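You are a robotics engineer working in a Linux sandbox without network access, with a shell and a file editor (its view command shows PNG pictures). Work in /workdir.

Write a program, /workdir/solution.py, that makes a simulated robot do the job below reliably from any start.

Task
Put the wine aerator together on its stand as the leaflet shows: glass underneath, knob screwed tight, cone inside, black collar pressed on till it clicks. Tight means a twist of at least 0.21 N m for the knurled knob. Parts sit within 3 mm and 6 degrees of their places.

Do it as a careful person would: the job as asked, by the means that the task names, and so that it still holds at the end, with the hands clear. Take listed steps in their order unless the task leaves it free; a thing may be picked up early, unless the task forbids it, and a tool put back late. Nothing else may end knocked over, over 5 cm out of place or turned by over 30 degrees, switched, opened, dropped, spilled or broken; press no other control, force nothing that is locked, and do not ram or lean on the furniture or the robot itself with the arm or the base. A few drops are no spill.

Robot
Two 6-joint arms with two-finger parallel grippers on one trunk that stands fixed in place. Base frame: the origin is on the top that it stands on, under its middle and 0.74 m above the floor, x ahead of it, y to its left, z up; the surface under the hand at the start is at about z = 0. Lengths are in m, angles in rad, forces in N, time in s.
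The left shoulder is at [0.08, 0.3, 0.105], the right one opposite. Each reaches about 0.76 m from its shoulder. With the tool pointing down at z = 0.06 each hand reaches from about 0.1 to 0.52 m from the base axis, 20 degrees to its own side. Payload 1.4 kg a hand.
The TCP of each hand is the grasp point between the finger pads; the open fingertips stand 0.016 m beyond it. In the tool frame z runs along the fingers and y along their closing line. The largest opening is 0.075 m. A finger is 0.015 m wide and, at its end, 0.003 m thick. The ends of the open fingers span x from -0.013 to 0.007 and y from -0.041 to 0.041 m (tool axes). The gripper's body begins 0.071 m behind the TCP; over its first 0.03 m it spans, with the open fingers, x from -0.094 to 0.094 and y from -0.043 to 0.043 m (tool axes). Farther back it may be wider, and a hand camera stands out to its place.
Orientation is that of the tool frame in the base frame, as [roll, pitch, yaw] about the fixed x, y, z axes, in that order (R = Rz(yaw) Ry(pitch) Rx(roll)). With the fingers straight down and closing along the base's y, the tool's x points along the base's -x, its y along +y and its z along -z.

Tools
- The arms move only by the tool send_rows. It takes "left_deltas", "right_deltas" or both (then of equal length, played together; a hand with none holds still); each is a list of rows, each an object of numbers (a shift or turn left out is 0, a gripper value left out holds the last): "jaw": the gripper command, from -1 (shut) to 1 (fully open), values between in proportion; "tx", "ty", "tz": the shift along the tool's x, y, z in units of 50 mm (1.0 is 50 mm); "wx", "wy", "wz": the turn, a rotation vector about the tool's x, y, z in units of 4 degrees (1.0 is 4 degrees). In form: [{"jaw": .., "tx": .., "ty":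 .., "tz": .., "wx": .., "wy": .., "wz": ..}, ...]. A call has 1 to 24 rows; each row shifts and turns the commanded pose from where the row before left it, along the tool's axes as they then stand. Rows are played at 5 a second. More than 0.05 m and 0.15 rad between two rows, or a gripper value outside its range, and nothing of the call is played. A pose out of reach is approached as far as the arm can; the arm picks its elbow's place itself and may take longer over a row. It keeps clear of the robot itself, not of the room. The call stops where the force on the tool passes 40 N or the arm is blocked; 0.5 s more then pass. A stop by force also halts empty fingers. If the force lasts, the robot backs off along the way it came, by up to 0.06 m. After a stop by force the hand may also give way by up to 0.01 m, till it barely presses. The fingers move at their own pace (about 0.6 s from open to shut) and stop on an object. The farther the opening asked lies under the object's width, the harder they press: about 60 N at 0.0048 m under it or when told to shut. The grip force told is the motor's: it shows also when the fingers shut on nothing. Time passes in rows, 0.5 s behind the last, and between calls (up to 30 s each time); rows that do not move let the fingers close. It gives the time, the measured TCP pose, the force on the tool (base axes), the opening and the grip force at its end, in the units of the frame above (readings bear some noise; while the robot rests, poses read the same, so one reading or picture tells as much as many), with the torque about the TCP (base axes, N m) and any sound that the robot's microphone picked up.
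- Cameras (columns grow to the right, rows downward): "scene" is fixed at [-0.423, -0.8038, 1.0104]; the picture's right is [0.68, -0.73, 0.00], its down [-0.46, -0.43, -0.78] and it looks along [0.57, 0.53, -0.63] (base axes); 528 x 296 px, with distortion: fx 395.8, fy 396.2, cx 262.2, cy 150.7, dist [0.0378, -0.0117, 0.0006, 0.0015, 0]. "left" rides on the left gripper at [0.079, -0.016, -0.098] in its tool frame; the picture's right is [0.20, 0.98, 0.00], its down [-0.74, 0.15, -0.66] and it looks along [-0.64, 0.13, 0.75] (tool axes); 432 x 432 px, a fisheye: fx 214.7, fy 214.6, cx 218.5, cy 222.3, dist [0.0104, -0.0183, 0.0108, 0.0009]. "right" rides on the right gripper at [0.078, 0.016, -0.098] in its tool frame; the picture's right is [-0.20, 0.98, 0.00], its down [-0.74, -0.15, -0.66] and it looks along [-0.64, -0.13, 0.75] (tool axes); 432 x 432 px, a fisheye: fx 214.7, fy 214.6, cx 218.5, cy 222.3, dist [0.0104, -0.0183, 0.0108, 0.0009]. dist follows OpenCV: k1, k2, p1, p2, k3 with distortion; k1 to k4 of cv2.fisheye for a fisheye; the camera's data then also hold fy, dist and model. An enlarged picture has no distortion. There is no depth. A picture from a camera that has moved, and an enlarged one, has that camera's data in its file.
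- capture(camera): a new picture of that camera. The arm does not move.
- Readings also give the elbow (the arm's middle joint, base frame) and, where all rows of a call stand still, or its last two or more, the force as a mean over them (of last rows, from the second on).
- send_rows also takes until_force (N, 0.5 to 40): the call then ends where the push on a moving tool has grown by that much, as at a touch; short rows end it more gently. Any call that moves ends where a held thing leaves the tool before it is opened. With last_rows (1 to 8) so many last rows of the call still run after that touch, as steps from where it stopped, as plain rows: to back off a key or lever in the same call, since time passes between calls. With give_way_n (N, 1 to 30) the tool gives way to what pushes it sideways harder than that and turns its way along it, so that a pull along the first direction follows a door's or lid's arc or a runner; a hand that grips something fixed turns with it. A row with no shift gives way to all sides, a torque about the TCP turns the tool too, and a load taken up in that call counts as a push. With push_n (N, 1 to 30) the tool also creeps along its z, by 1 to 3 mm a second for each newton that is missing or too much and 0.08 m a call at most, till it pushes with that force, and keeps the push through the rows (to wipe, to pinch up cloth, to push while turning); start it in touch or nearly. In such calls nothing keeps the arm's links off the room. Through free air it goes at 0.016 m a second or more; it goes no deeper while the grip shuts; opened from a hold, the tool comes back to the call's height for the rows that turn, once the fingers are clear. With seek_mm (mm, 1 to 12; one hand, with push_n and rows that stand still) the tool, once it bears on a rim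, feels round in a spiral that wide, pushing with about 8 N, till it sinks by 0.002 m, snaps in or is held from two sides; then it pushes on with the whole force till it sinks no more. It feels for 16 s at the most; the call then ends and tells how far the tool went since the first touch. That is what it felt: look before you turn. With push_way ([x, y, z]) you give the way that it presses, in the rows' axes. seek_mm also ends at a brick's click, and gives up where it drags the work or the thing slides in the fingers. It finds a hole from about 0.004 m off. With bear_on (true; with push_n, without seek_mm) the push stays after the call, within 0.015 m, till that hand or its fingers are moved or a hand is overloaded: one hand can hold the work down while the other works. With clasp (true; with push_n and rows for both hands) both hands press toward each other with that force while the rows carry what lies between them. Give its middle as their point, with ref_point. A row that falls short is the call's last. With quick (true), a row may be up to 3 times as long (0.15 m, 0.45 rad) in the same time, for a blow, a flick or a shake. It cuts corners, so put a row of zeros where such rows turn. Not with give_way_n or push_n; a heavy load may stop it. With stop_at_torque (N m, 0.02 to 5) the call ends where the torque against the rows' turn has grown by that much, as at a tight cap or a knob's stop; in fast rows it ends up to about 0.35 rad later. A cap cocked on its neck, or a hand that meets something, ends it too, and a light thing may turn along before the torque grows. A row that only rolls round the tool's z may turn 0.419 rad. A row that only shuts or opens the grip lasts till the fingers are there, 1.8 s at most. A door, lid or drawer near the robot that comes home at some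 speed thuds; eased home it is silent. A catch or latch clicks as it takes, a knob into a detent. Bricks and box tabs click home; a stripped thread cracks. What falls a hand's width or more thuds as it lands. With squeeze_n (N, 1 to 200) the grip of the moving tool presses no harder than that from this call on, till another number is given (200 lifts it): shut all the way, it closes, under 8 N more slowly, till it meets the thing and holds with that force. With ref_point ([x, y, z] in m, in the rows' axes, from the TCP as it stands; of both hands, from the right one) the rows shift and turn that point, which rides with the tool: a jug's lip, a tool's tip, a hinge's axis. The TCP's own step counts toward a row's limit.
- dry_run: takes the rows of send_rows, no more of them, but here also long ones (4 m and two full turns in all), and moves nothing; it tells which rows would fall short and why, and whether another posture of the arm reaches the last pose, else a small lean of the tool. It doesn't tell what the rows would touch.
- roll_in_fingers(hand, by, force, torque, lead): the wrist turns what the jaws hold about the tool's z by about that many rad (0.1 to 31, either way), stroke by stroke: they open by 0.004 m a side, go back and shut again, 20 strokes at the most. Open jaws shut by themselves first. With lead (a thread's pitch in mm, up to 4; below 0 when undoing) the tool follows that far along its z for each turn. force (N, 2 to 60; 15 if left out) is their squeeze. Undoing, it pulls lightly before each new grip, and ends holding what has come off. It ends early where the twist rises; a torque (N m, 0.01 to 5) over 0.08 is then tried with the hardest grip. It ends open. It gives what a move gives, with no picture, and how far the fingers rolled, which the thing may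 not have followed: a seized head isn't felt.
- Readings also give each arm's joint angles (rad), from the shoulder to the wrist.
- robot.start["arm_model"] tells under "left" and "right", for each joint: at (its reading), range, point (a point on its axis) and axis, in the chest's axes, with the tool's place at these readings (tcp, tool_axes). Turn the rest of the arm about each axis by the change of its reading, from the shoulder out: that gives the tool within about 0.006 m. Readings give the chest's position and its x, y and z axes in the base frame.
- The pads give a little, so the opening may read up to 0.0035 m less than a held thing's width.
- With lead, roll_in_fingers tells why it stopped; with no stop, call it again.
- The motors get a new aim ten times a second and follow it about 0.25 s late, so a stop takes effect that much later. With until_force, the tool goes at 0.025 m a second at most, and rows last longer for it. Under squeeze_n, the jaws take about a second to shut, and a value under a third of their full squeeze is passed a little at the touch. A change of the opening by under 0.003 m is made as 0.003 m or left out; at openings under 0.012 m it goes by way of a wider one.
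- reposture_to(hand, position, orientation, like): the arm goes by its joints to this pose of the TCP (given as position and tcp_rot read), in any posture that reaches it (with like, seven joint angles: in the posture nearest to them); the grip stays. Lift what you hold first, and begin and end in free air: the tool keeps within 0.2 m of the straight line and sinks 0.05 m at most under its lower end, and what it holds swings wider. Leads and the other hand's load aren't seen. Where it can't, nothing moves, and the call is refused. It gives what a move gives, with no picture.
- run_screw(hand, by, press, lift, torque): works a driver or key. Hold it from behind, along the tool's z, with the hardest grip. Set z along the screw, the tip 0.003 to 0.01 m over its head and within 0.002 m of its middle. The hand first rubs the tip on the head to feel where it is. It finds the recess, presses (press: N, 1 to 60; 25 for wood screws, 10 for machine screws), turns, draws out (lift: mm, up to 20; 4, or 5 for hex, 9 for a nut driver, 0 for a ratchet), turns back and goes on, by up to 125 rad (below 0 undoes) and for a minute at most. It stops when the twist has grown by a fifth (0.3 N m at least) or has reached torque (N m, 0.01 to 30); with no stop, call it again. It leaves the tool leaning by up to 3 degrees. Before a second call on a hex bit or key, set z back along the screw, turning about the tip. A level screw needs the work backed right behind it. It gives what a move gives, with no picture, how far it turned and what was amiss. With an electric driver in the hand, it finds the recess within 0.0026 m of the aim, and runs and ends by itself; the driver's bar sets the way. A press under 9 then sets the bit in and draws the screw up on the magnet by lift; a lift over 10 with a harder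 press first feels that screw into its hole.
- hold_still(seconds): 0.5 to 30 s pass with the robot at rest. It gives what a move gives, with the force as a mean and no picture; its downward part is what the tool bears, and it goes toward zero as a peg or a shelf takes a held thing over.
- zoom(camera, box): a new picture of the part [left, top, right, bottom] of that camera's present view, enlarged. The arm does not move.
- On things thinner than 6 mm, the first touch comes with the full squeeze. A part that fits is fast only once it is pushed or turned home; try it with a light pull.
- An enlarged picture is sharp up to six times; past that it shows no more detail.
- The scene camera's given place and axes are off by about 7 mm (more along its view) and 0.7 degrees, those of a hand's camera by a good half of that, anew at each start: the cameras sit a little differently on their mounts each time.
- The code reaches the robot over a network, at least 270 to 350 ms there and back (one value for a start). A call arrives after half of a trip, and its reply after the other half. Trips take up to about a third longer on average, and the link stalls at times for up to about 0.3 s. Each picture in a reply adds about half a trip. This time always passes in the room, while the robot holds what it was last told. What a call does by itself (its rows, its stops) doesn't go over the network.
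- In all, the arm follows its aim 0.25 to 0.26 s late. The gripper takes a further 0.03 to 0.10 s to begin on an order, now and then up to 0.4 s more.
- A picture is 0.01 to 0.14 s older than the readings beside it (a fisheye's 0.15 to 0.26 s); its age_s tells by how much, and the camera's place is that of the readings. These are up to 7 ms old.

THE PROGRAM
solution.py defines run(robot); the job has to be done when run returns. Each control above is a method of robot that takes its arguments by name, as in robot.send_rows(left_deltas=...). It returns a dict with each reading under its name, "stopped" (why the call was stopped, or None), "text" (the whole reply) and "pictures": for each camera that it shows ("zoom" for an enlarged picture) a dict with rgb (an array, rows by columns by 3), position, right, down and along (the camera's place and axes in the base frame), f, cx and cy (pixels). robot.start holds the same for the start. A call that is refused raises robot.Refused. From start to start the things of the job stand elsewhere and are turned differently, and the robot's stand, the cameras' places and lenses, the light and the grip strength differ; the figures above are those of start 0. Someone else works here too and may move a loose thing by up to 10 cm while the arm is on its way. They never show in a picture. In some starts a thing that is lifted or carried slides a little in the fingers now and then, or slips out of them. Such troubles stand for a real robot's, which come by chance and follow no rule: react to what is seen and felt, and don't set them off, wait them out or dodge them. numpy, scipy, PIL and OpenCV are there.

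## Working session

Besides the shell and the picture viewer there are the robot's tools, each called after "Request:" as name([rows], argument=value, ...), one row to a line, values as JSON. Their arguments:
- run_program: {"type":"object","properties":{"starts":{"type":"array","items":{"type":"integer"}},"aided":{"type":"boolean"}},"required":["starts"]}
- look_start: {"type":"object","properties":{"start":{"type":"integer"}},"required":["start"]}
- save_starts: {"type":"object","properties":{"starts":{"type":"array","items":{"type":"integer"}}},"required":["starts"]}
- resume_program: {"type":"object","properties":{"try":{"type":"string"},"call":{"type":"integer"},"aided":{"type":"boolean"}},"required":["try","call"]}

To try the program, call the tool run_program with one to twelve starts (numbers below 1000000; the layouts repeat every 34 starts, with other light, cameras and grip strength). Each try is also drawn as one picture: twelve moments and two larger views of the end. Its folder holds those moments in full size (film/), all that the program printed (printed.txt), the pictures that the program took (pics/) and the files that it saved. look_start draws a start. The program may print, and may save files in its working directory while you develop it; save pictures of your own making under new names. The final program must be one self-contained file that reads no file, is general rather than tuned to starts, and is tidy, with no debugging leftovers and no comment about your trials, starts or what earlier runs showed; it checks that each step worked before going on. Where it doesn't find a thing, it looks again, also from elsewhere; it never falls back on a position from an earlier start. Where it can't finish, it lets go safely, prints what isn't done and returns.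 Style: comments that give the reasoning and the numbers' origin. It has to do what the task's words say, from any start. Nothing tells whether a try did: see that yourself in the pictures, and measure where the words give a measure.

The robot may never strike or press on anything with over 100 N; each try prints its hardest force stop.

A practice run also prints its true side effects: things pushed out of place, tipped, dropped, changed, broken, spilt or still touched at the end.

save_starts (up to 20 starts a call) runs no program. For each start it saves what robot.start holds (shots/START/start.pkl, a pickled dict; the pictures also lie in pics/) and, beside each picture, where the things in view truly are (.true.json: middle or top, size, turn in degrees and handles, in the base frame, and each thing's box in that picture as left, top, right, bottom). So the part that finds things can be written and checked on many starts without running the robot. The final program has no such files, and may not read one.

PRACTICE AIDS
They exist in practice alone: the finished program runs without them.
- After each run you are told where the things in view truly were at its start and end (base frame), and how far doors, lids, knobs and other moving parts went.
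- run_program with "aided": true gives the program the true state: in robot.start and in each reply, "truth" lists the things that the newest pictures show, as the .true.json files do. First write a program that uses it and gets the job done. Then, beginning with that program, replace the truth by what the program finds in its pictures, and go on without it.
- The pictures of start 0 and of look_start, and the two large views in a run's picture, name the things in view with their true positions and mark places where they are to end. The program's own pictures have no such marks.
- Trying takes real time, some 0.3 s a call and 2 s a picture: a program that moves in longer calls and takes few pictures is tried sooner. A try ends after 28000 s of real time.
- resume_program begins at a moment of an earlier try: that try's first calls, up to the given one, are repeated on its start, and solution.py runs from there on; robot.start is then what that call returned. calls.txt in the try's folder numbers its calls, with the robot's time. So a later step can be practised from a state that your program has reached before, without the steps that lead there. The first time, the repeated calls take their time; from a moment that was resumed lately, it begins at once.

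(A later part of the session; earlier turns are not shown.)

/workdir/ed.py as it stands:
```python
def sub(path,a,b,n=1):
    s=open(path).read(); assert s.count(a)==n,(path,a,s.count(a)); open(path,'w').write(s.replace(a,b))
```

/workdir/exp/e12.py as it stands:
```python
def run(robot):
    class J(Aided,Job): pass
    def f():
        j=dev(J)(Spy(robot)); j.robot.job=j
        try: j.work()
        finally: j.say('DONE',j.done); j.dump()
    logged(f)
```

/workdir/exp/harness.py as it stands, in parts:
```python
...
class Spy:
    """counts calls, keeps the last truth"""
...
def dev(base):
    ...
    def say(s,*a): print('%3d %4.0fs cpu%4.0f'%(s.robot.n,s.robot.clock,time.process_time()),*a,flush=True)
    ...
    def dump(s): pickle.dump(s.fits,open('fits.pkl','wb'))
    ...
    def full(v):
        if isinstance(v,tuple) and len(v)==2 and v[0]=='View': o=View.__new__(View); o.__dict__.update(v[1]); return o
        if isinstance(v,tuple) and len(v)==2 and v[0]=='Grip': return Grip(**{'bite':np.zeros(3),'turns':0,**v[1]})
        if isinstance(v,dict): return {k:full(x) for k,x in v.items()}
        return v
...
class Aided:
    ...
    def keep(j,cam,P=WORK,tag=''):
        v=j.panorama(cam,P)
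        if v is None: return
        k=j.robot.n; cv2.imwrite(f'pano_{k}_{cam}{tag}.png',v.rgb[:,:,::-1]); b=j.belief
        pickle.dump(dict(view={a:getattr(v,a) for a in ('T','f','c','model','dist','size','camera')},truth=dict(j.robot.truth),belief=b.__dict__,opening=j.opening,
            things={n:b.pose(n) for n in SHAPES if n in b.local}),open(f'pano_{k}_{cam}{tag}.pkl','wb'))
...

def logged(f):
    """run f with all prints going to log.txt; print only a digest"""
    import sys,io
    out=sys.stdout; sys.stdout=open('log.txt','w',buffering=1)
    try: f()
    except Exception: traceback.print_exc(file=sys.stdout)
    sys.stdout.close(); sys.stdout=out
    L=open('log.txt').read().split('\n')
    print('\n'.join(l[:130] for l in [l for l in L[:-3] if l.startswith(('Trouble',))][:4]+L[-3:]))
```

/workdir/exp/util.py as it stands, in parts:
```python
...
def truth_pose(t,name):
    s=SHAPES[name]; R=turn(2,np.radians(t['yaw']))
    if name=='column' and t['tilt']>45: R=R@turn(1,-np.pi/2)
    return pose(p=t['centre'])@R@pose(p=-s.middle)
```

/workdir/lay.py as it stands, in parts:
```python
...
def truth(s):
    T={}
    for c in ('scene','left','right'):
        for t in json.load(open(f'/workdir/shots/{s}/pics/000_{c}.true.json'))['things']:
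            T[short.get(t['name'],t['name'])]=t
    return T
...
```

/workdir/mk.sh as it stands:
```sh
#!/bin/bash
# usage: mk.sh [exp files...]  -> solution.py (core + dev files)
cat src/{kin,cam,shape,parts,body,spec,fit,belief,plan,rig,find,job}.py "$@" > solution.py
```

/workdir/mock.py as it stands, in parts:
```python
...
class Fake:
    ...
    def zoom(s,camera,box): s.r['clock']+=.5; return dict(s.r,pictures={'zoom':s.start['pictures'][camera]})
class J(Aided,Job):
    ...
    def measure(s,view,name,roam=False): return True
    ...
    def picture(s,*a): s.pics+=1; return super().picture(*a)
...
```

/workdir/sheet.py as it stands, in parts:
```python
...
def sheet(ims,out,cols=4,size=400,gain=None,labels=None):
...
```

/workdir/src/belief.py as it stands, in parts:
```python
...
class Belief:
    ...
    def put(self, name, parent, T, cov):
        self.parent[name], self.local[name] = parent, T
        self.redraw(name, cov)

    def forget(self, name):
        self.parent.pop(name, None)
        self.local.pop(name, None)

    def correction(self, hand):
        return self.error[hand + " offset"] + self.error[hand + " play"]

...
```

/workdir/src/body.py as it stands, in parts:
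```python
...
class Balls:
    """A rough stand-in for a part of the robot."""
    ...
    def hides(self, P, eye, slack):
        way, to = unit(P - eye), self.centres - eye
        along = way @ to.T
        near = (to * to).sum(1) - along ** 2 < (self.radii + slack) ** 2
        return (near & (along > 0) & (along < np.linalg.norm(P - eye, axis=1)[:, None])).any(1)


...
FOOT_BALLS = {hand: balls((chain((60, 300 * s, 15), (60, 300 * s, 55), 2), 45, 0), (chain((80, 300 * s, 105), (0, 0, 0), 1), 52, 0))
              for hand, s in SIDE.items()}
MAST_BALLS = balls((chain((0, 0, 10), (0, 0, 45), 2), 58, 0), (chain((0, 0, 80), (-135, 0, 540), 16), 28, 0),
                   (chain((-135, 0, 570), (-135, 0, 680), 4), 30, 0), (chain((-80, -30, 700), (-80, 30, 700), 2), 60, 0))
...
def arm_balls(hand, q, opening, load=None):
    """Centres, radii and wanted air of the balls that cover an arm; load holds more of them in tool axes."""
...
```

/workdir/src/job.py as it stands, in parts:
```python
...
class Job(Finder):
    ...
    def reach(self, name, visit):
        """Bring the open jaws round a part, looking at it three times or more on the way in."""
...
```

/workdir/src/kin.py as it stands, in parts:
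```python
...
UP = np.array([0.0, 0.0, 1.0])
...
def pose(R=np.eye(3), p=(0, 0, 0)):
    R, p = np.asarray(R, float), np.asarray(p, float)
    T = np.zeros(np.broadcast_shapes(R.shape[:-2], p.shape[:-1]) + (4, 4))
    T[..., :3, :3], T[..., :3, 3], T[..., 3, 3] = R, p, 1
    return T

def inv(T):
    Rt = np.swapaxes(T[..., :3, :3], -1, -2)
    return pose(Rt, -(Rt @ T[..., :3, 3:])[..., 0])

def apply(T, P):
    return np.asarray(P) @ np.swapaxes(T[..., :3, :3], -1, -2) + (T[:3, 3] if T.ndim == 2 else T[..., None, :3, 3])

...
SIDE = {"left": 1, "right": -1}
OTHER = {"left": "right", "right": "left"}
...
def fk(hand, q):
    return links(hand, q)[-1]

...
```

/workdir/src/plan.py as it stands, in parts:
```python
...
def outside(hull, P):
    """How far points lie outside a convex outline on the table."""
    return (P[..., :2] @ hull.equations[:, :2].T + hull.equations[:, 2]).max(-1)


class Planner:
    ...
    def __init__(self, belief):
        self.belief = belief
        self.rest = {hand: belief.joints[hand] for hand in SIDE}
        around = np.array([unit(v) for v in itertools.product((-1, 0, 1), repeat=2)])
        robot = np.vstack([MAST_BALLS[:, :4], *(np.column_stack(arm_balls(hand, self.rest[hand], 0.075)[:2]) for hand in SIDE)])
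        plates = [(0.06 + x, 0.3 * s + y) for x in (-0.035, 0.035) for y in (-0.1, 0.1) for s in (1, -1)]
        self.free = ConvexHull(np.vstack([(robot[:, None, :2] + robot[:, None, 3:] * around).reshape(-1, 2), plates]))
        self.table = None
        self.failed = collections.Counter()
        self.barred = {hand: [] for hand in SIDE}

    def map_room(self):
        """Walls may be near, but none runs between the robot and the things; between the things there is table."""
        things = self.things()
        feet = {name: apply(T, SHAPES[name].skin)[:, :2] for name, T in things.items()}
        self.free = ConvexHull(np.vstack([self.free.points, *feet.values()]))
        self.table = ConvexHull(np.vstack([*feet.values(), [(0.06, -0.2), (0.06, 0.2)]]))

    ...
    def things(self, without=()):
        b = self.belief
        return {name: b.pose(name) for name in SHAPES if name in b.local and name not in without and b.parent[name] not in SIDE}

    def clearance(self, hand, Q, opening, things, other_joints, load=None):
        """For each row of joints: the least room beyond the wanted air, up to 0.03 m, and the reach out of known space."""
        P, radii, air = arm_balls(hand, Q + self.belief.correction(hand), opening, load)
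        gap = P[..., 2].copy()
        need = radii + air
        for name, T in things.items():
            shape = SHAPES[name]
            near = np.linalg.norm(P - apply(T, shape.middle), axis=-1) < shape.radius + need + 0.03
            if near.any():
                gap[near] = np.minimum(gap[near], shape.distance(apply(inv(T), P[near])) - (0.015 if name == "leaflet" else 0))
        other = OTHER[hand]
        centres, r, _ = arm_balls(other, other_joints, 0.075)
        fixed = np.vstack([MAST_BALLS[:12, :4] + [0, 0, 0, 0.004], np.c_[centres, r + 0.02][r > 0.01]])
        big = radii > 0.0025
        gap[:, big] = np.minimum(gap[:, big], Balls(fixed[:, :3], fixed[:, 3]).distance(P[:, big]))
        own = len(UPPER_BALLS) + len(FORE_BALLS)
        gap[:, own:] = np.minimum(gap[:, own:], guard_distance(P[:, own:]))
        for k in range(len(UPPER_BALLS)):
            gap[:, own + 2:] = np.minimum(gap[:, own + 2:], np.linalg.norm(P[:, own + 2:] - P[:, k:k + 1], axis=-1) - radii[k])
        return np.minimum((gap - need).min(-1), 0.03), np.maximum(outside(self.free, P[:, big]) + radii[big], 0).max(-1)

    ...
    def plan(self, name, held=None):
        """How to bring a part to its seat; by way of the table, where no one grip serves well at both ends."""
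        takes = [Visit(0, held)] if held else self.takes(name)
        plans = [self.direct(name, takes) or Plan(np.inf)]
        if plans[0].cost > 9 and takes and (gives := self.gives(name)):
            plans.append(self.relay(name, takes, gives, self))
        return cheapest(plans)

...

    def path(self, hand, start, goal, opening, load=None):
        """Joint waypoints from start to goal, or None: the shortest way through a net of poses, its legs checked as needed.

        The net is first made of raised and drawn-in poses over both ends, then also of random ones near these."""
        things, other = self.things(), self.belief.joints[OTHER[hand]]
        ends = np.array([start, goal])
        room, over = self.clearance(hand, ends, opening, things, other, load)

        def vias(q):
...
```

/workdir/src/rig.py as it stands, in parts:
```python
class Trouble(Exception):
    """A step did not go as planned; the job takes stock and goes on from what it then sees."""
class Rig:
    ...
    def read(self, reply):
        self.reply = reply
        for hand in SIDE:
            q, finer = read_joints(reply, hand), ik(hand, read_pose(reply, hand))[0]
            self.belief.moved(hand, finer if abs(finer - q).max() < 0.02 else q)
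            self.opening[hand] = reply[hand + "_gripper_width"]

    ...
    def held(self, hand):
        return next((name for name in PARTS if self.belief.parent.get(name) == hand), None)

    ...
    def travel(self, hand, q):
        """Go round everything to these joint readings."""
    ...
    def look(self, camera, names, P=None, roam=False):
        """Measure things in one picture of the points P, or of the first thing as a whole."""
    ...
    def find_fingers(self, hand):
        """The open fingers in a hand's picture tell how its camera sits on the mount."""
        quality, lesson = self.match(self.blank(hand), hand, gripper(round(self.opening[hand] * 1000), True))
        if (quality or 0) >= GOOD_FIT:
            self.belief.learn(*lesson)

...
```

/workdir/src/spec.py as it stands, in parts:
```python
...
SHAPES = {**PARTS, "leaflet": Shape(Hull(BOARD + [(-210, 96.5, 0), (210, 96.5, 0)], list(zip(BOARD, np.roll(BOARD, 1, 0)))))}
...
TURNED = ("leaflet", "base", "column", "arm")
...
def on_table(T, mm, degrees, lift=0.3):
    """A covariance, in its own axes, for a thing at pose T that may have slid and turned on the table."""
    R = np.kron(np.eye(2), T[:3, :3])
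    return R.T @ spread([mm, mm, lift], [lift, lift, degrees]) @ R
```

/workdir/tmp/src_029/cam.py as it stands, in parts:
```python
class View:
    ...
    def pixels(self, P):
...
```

```bash
cd /workdir; cat sheet.py; python - <<'E'
import glob,cv2
from sheet import sheet
for s in range(12): print(s,[(p.split('/')[-1][5:-4],cv2.imread(p).shape[:2]) for p in sorted(glob.glob(f'runs/030_start{s}/pano*.png'),key=lambda p:int(p.split('pano_')[1].split('_')[0]))])
ims=[cv2.imread(glob.glob(f'runs/030_start{s}/pano*scene_rest.png')[0])[:,:,::-1] for s in range(12)]
sheet(ims,'tmp/a.png',4,480,labels=[str(s) for s in range(12)])
E
```

```text
import sys,pickle,cv2,numpy as np
def sheet(ims,out,cols=4,size=400,gain=None,labels=None):
    o=[]
    for i,im in enumerate(ims):
        im=im.astype(np.float32)
        if gain: im=255*(im/255)**gain
        s=size/im.shape[1]; im=cv2.resize(im,None,fx=s,fy=s,interpolation=cv2.INTER_AREA if s<1 else cv2.INTER_CUBIC)
        im=np.clip(im,0,255).astype(np.uint8)[:,:,::-1].copy()
        if labels: cv2.putText(im,str(labels[i]),(3,14),0,0.45,(0,255,255),1)
        o.append(im)
    rows=[]
    for i in range(0,len(o),cols):
        r=o[i:i+cols]; H=max(a.shape[0] for a in r)
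        r=[np.pad(a,((0,H-a.shape[0]),(0,size-a.shape[1]),(0,0))) for a in r]+[np.zeros((H,size,3),np.uint8)]*(cols-len(r))
        rows.append(np.hstack(r))
    cv2.imwrite(out,np.vstack(rows))
0 [('14_scene_first', (955, 1817)), ('18_left_first', (607, 761)), ('24_right_first', (619, 780)), ('54_scene_rest', (950, 1816)), ('66_left_rest', (1271, 1042)), ('76_right_rest', (1680, 622))]
1 [('20_scene_first', (1149, 1726)), ('26_left_first', (595, 1052)), ('32_right_first', (621, 796)), ('68_scene_rest', (1146, 1727)), ('83_left_rest', (1463, 1282)), ('91_right_rest', (1495, 691)), ('126_scene_lostdish', (382, 376)), ('127_left_lostdish', (342, 305)), ('131_right_lostdish', (402, 579))]
2 [('20_scene_first', (1128, 1843)), ('26_left_first', (618, 781)), ('32_right_first', (619, 780)), ('68_scene_rest', (1129, 1840)), ('82_left_rest', (1612, 924)), ('97_right_rest', (1706, 841)), ('143_scene_lostglass', (392, 391)), ('147_left_lostglass', (403, 402)), ('149_right_lostglass', (377, 667))]
3 [('12_scene_first', (630, 1647)), ('16_left_first', (615, 775)), ('22_right_first', (619, 791)), ('50_scene_rest', (644, 1640)), ('58_left_rest', (1518, 694)), ('66_right_rest', (1511, 740))]
4 [('20_scene_first', (1160, 1787)), ('26_left_first', (615, 780)), ('32_right_first', (617, 779)), ('69_scene_rest', (1142, 1787)), ('79_left_rest', (1727, 632)), ('91_right_rest', (1273, 1013))]
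5 [('18_scene_first', (1287, 1746)), ('24_left_first', (622, 782)), ('28_right_first', (616, 776)), ('62_scene_rest', (1289, 1744)), ('79_left_rest', (1567, 1180)), ('91_right_rest', (1267, 1035)), ('242_scene_lostarm', (384, 385)), ('246_left_lostarm', (459, 598)), ('248_right_lostarm', (378, 423))]
6 [('12_scene_first', (743, 1630)), ('16_left_first', (613, 776)), ('22_right_first', (623, 784)), ('49_scene_rest', (744, 1633)), ('63_left_rest', (1225, 1506)), ('73_right_rest', (1582, 545)), ('150_scene_lostcolumn', (287, 402)), ('152_left_lostcolumn', (343, 637))]
7 [('16_scene_first', (918, 1607)), ('22_left_first', (625, 793)), ('28_right_first', (620, 782)), ('60_scene_rest', (913, 1603)), ('72_left_rest', (1284, 1056)), ('82_right_rest', (1660, 617))]
8 [('16_scene_first', (1029, 1882)), ('20_left_first', (612, 771)), ('26_right_first', (625, 790)), ('59_scene_rest', (1027, 1884)), ('69_left_rest', (1583, 544)), ('81_right_rest', (1269, 1029))]
9 [('18_scene_first', (1178, 1753)), ('24_left_first', (619, 794)), ('30_right_first', (624, 799)), ('64_scene_rest', (1215, 1755)), ('74_left_rest', (742, 1599)), ('82_right_rest', (1381, 451))]
10 [('23_scene_first', (1179, 1906)), ('29_left_first', (616, 780)), ('35_right_first', (621, 788)), ('71_scene_rest', (1168, 1899)), ('83_left_rest', (1274, 1034)), ('98_right_rest', (1461, 1292))]
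11 [('18_scene_first', (1261, 1783)), ('24_left_first', (621, 781)), ('30_right_first', (622, 787)), ('65_scene_rest', (1265, 1777)), ('77_left_rest', (1284, 1019)), ('89_right_rest', (1554, 933)), ('284_scene_lostknob', (385, 394)), ('285_left_lostknob', (297, 306)), ('287_right_lostknob', (305, 648))]
```

View /workdir/tmp/a.png

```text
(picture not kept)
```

```bash
cd /workdir && python - <<'E'
import glob,cv2
from sheet import sheet
ims=[];lab=[]
for s in (0,3,10):
    for k in ('scene_first','left_first','right_first','left_rest','right_rest'):
        im=cv2.imread(glob.glob(f'runs/030_start{s}/pano*{k}.png')[0])[:,:,::-1]
        if im.shape[0]>im.shape[1]: im=im.transpose(1,0,2)[::-1]
        ims.append(im); lab.append(f'{s} {k}')
sheet(ims,'tmp/a.png',5,390,labels=lab)
ims=[cv2.imread(f'shots/{s}/pics/000_scene.png')[:,:,::-1] for s in range(12,34)]
sheet(ims,'tmp/b.png',5,390,labels=list(range(12,34)))
E
```

```text
(no output)
```

View /workdir/tmp/a.png

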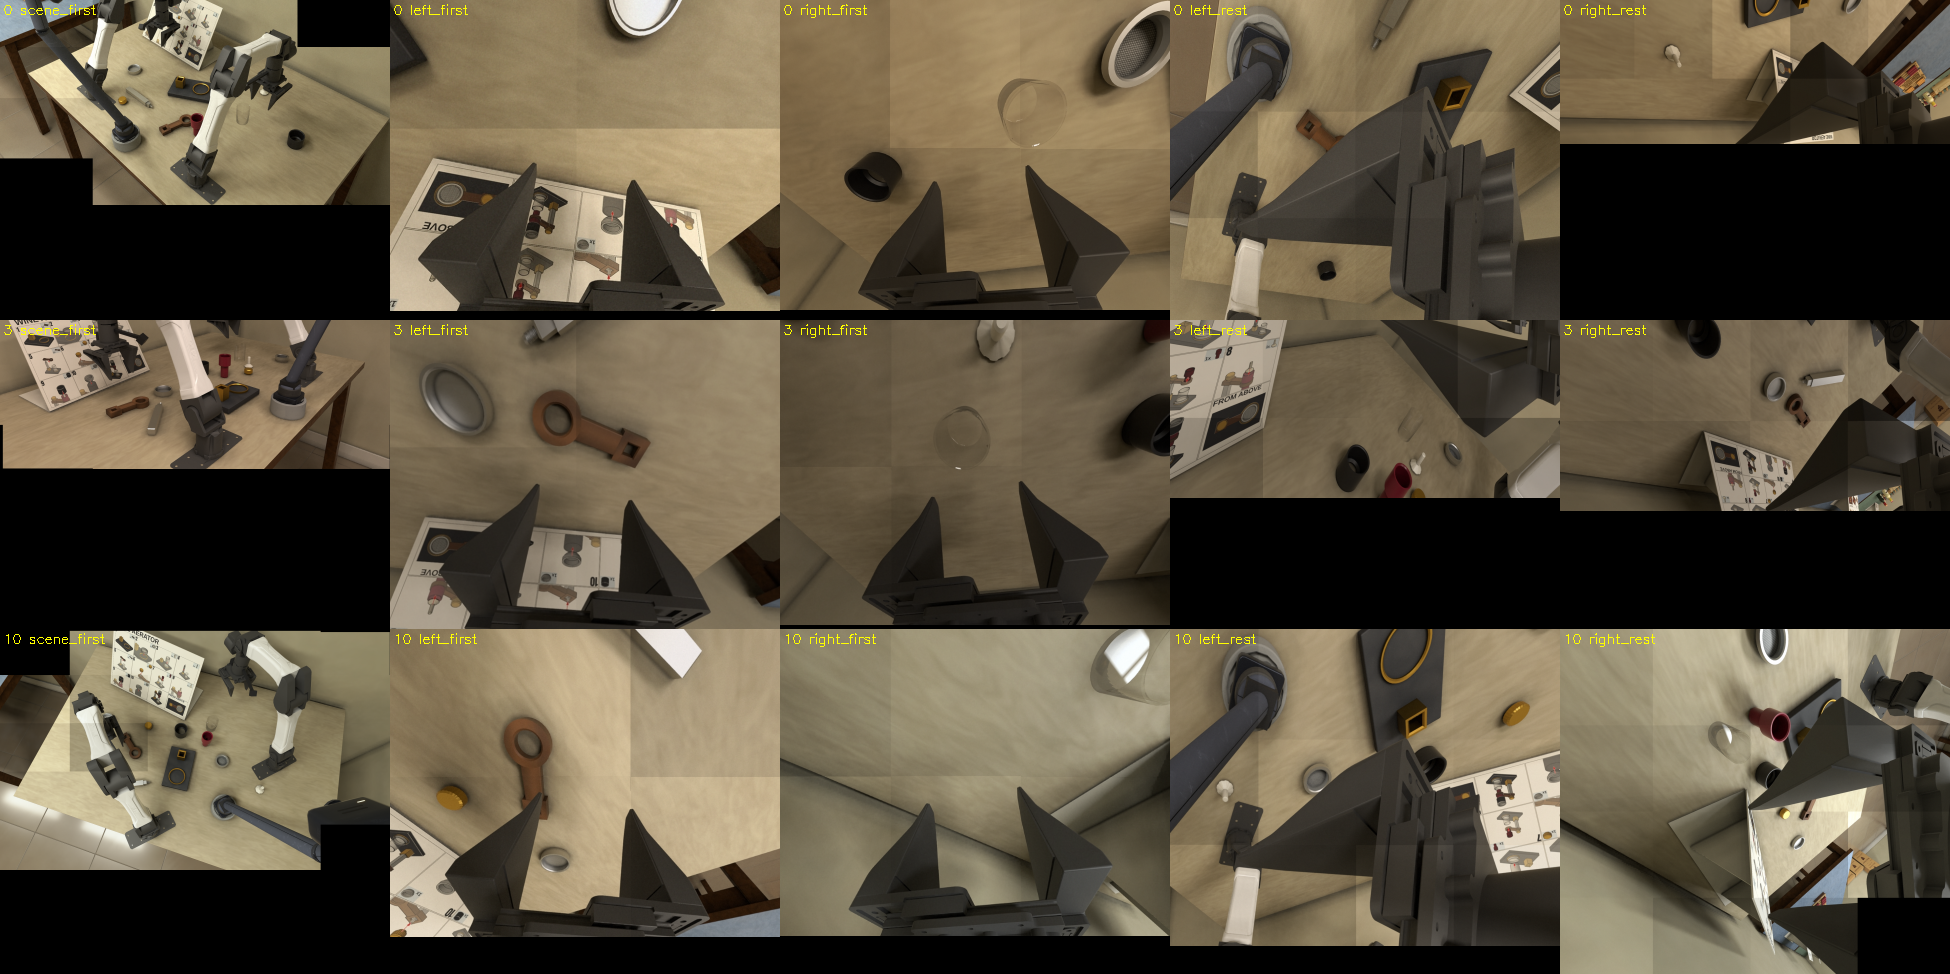

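View /workdir/tmp/b.png

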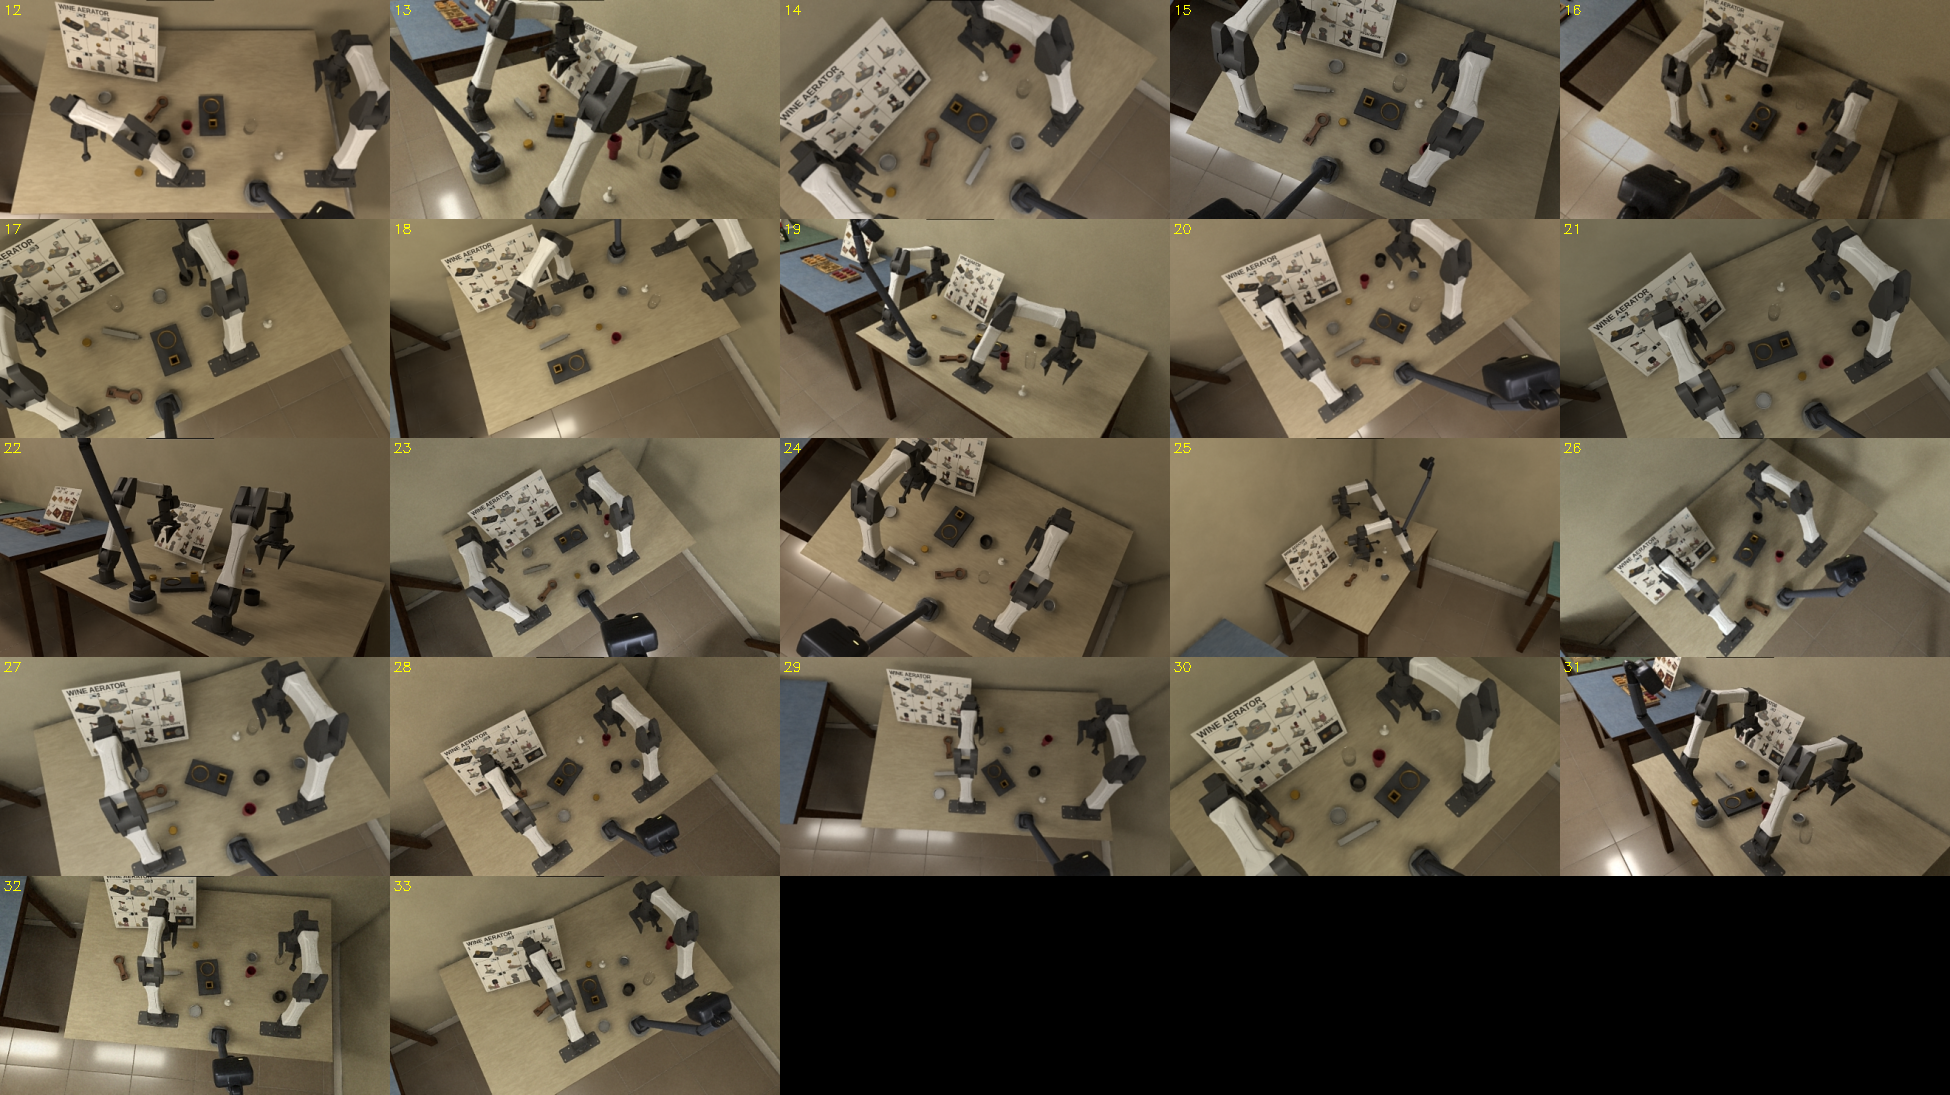

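```bash
cd /workdir && cat > src/find.py <<'E'

def table_grid(step):
    """Points of the table's plane on which a thing of the job can lie: in front of the robot and within an arm's reach."""
    x, y = np.meshgrid(np.arange(-0.12, 0.82, step), np.arange(-0.78, 0.78, step))
    return np.stack([x, y, 0 * x], -1)[(np.hypot(x - 0.06, abs(y) - 0.3) < 0.76) & (np.hypot(x, y) < 0.92)]


SPOTS = table_grid(0.03)


class Finder(Rig):

    def __init__(self, robot):
        super().__init__(robot)
        self.lost = {}

    def lose(self, name):
        """Strike a thing and all on it from the belief, and note where it was last."""
        b = self.belief
        for other in [other for other, parent in b.parent.items() if parent == name]:
            self.lose(other)
        self.lost[name] = b.pose(name)[:3, 3]
        b.forget(name)

    def confirm(self, hand, names, P=None, needed=False):
        """Measure things with a hand's camera. Where that fails on the first, the others try; else it counts as lost."""
        names = list(dict.fromkeys(names))
        for name, seen in self.look(hand, names, P, True).items():
            if seen is False or (seen is None and needed and name == names[0]):
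                if not any(self.look(camera, [name], roam=True)[name] for camera in (hand, "scene", OTHER[hand])):
                    self.lose(name)
                    raise Trouble(f"the {name} is not where it was")

    def panorama(self, camera, P, grain=0.0009):
        """Enlarged pictures of the points P, put together as one, with pixels of about that size at the points.

        Each is exposed for itself, so its colours are brought to those of a plain picture."""
        plain = self.picture(camera)
        C = apply(inv(plain.T), P)
        u = plain.pixels(C)
        C = C[(abs(C[:, :2]) < 1.2 * C[:, 2:]).all(1) & (u > 0).all(1) & (u < plain.size).all(1)]
        if len(C) < 10:
            return None
        flat = C[:, :2] / C[:, 2:]
        low, span = flat.min(0) - 0.02, np.ptp(flat, axis=0) + 0.04
        f = min(np.clip(np.median(C[:, 2]) / grain, 1.3 * plain.f[0], 6 * plain.f[0]), 1500 / np.sqrt(span.prod()))
        whole = copy.copy(plain)
        whole.f, whole.c, whole.model, whole.size = np.array([f, f]), -low * f, None, (span * f).astype(int)
        x, y = np.meshgrid(*(low[k] + np.arange(whole.size[k], dtype=np.float32) / f for k in (0, 1)))
        at = plain.pixels(np.stack([x, y, np.ones_like(x)], -1)).astype(np.float32)
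        ground = cv2.remap(plain.rgb, at, None, cv2.INTER_CUBIC, borderMode=cv2.BORDER_REPLICATE)
        whole.rgb = ground.copy()
        step = span / np.ceil(span * f / (0.9 * plain.size))
        for cell in np.unique(((flat - low) / step).astype(int), axis=0):
            corners = low + (cell + [[-0.05, -0.05], [1.05, 1.05]]) * step
            tile = self.picture(camera, apply(plain.T, np.c_[corners, [1, 1]]))
            if tile.model in (None, "pinhole"):
                k = f / tile.f
                rgba = np.dstack([tile.rgb, np.full(tile.rgb.shape[:2], 255, np.uint8)])
                rgba = cv2.warpAffine(rgba, np.c_[np.diag(k), whole.c - k * tile.c], tuple(whole.size.tolist()))
                inside = rgba[..., 3] == 255
                if inside.any():
                    new, old = rgba[inside][:, :3], ground[inside]
                    weight = old.sum(1, float) ** 2 * (old.max(1) < 240) + 1e-3
                    whole.rgb[inside] = np.clip(new * (weight @ (old + 1.0)) / (weight @ (new + 1.0)), 0, 255)
        return whole

    def in_sight(self, camera, joints, P):
        """Which points a camera sees past the robot and the leaflet, with the arms at these joint readings."""
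        b, screens = self.belief, [MAST_BALLS[:, :4], *(foot[:, :4] for foot in FOOT_BALLS.values())]
        T = b.pose("scene camera")
        for hand in SIDE:
            q = joints[hand] + b.correction(hand)
            centres, radii, _ = arm_balls(hand, q, 0.075)
            if hand == camera:
                T = fk(hand, q) @ b.local[hand + " camera"]
                radii = np.where(np.linalg.norm(centres - T[:3, 3], axis=1) < 0.06, 0, radii)
            screens.append(np.c_[centres, radii][radii > 0])
        screens = np.vstack(screens)
        C = apply(inv(T), P)
        u = self.lens[camera].pixels(C) / self.lens[camera].size
        seen = (abs(C[:, :2]) < 1.1 * C[:, 2:]).all(1) & (abs(u - 0.5) < 0.47).all(1) & ((C[:, 2] < 0.7) | (camera == "scene"))
        seen[seen] = ~Balls(screens[:, :3], screens[:, 3]).hides(P[seen], T[:3, 3], 0.008)
        if "leaflet" in b.local:
            back = inv(b.pose("leaflet"))
            seen[seen] = ~SHAPES["leaflet"].hides(apply(back, P[seen]), apply(back, T[:3, 3]), 0.01)
        return seen

    def next_view(self, wanted, fresh):
        """Raise an arm to where its camera, or the scene's past it, sees most of the wanted spots. Gives the hand."""
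        options, P = [], SPOTS + 0.02 * UP
        for hand in SIDE:
            if self.held(hand):
                continue
            Q, cost = self.planner.lookouts(hand)
            for q, c in zip(Q, cost):
                joints = {**self.belief.joints, hand: q}
                gain = wanted @ self.in_sight(hand, joints, P) + wanted[fresh] @ self.in_sight("scene", joints, P[fresh])
                options.append((gain / (1 + c), hand, q))
        _, hand, q = max(options, key=lambda option: option[0])
        self.travel(hand, q)
        return hand
E
python - <<'E'
from ed import sub
sub('src/plan.py','''    def path(self, hand''','''    def lookouts(self, hand):
        """High poses from which a hand's camera looks down over the table, and what speaks against each."""
        bends = ((-0.15, 1.25, 1.45), (-0.5, 1.7, 1.45), (0.1, 1.3, 1.45))
        Q = np.array([[yaw, *bend, side, 0] for yaw in np.radians(np.arange(-75, 91, 15)) for bend in bends for side in (0, -0.35, 0.35)])
        room, over = self.clearance(hand, Q, 0.075, self.things(), self.belief.joints[OTHER[hand]])
        good = (room > 0.02) & (over < 0.1)
        return Q[good], 10 * over[good]

    def path(self, hand''')
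sub('src/plan.py','gap = P[..., 2].copy()','gap = P[..., 2] - self.floor')
sub('src/plan.py','        self.table = None\n','        self.table, self.floor = None, 0\n')
E
cat > exp/e15.py <<'E'
def run(robot):
    class J(Aided,Job): pass
    def f():
        j=dev(J)(Spy(robot)); j.robot.job=j; b=j.belief; j.planner.floor=.09
        for h in SIDE: j.find_fingers(h)
        wanted=np.ones(len(SPOTS)); fresh=np.ones(len(SPOTS),bool); cams=('scene','left','right')
        for k in range(5):
            for c in cams:
                seen=j.in_sight(c,b.joints,SPOTS+.02*UP)
                if c=='scene': seen&=fresh; fresh&=~seen
                wanted[seen]*=.2
                P=SPOTS[cKDTree(SPOTS[seen]).query(SPOTS)[0]<.07] if seen.any() else SPOTS[:0]
                if c in SIDE:
                    v=j.picture(c)
                    for n in ('base','arm','body','collar','column','dish'):
                        if n in b.local: j.measure(v,n)
                j.keep(c,np.vstack([P,P+.09*UP]),'_%d'%k); j.say(k,c,seen.sum(),wanted.sum().round())
                if k==0 and c=='scene':
                    for n in j.robot.truth:
                        T=truth_pose(j.robot.truth[n],n); b.put(n,None,T,on_table(T,8,(20 if n=='column' else 3) if n in TURNED else 0))
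                    for n in ('base','body','arm','collar','column','dish','sieve','cone','knob','glass','leaflet'):
                        if n in b.local: j.look('scene',[n])
                    j.planner.map_room(); wanted*=np.where(outside(j.planner.table,SPOTS)<.1,1,.2)
            if k<4: cams=('scene',j.next_view(wanted,fresh)); j.say(cams,b.joints[cams[1]].round(2))
        j.dump()
    logged(f)
from scipy.spatial import cKDTree
E
sed -i 's/for c in (.scene.,.left.,.right.): j.keep(c,P,._lost.+n)/for c in ("scene","left","right"): j.keep(c,P,"_lost"+n)/' exp/harness.py
./mk.sh exp/util.py exp/harness.py exp/e15.py; export OMP_NUM_THREADS=1; cat > t22.py <<'E'
import sys; a=sys.argv[1:]; sys.argv=sys.argv[:1]
exec(open('mock.py').read()); exec(open('exp/e15.py').read().replace('class J(Aided,Job): pass','pass').replace('logged(f)','f()').replace('j.dump()','').replace('j.robot.job=j','j.robot.job=robot.job=j'))
for n in a: run(Fake(int(n)))
E
timeout 300 python t22.py 0 22 25
```

```text
  0    0s cpu   1 0 scene 951 799.0
 11    6s cpu   1 0 left 96 422.0
 12    6s cpu   1 0 right 173 370.0
 14   14s cpu   1 ('scene', 'right') [1.05 0.1  1.3  1.45 0.   0.  ]
 14   14s cpu   1 1 scene 142 308.0
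 15   15s cpu   1 1 right 325 249.0
 17   22s cpu   2 ('scene', 'left') [ 0.52  0.1   1.3   1.45 -0.35  0.  ]
 17   22s cpu   2 2 scene 27 244.0
 18   22s cpu   2 2 left 372 204.0
 21   35s cpu   5 ('scene', 'left') [ 1.57 -0.15  1.25  1.45 -0.   -0.  ]
 21   35s cpu   5 3 scene 8 203.0
 22   35s cpu   5 3 left 273 182.0
 25   48s cpu   7 ('scene', 'left') [-0.52 -0.5   1.7   1.45 -0.   -0.  ]
 25   48s cpu   7 4 scene 27 178.0
 26   48s cpu   7 4 left 229 160.0
  0    0s cpu   7 0 scene 1035 732.0
 11    6s cpu   7 0 left 117 372.0
 12    6s cpu   7 0 right 172 329.0
 14   14s cpu   8 ('scene', 'right') [ 1.05 -0.15  1.25  1.45  0.    0.  ]
 14   14s cpu   8 1 scene 49 319.0
 15   15s cpu   8 1 right 377 228.0
 17   23s cpu   8 ('scene', 'left') [ 0.79 -0.15  1.25  1.45 -0.35 -0.  ]
 17   23s cpu   8 2 scene 3 227.0
 18   23s cpu   8 2 left 382 171.0
 19   29s cpu   8 ('scene', 'right') [ 0.52  0.1   1.3   1.45 -0.35  0.  ]
 19   29s cpu   8 3 scene 2 171.0
 20   29s cpu   8 3 right 412 147.0
 21   35s cpu   9 ('scene', 'left') [ 1.31  0.1   1.3   1.45 -0.   -0.  ]
 21   35s cpu   9 4 scene 0 147.0
 22   35s cpu   9 4 left 396 131.0
  0    0s cpu   9 0 scene 1190 608.0
 12    6s cpu   9 0 left 157 342.0
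 13    6s cpu   9 0 right 167 314.0
 15   15s cpu   9 ('scene', 'left') [ 1.31 -0.15  1.25  1.45 -0.   -0.  ]
 15   15s cpu   9 1 scene 164 206.0
 16   16s cpu   9 1 left 400 166.0
 18   24s cpu   9 ('scene', 'right') [ 0.79  0.1   1.3   1.45 -0.35 -0.  ]
 18   24s cpu   9 2 scene 80 155.0
 19   24s cpu   9 2 right 392 113.0
 21   31s cpu  10 ('scene', 'right') [ 0.   -0.15  1.25  1.45 -0.35  0.  ]
 21   31s cpu  10 3 scene 20 110.0
 22   32s cpu  10 3 right 422 94.0
 23   37s cpu  10 ('scene', 'right') [ 0.52  0.1   1.3   1.45 -0.35 -0.  ]
 23   37s cpu  10 4 scene 0 94.0
 24   38s cpu  10 4 right 449 84.0
```

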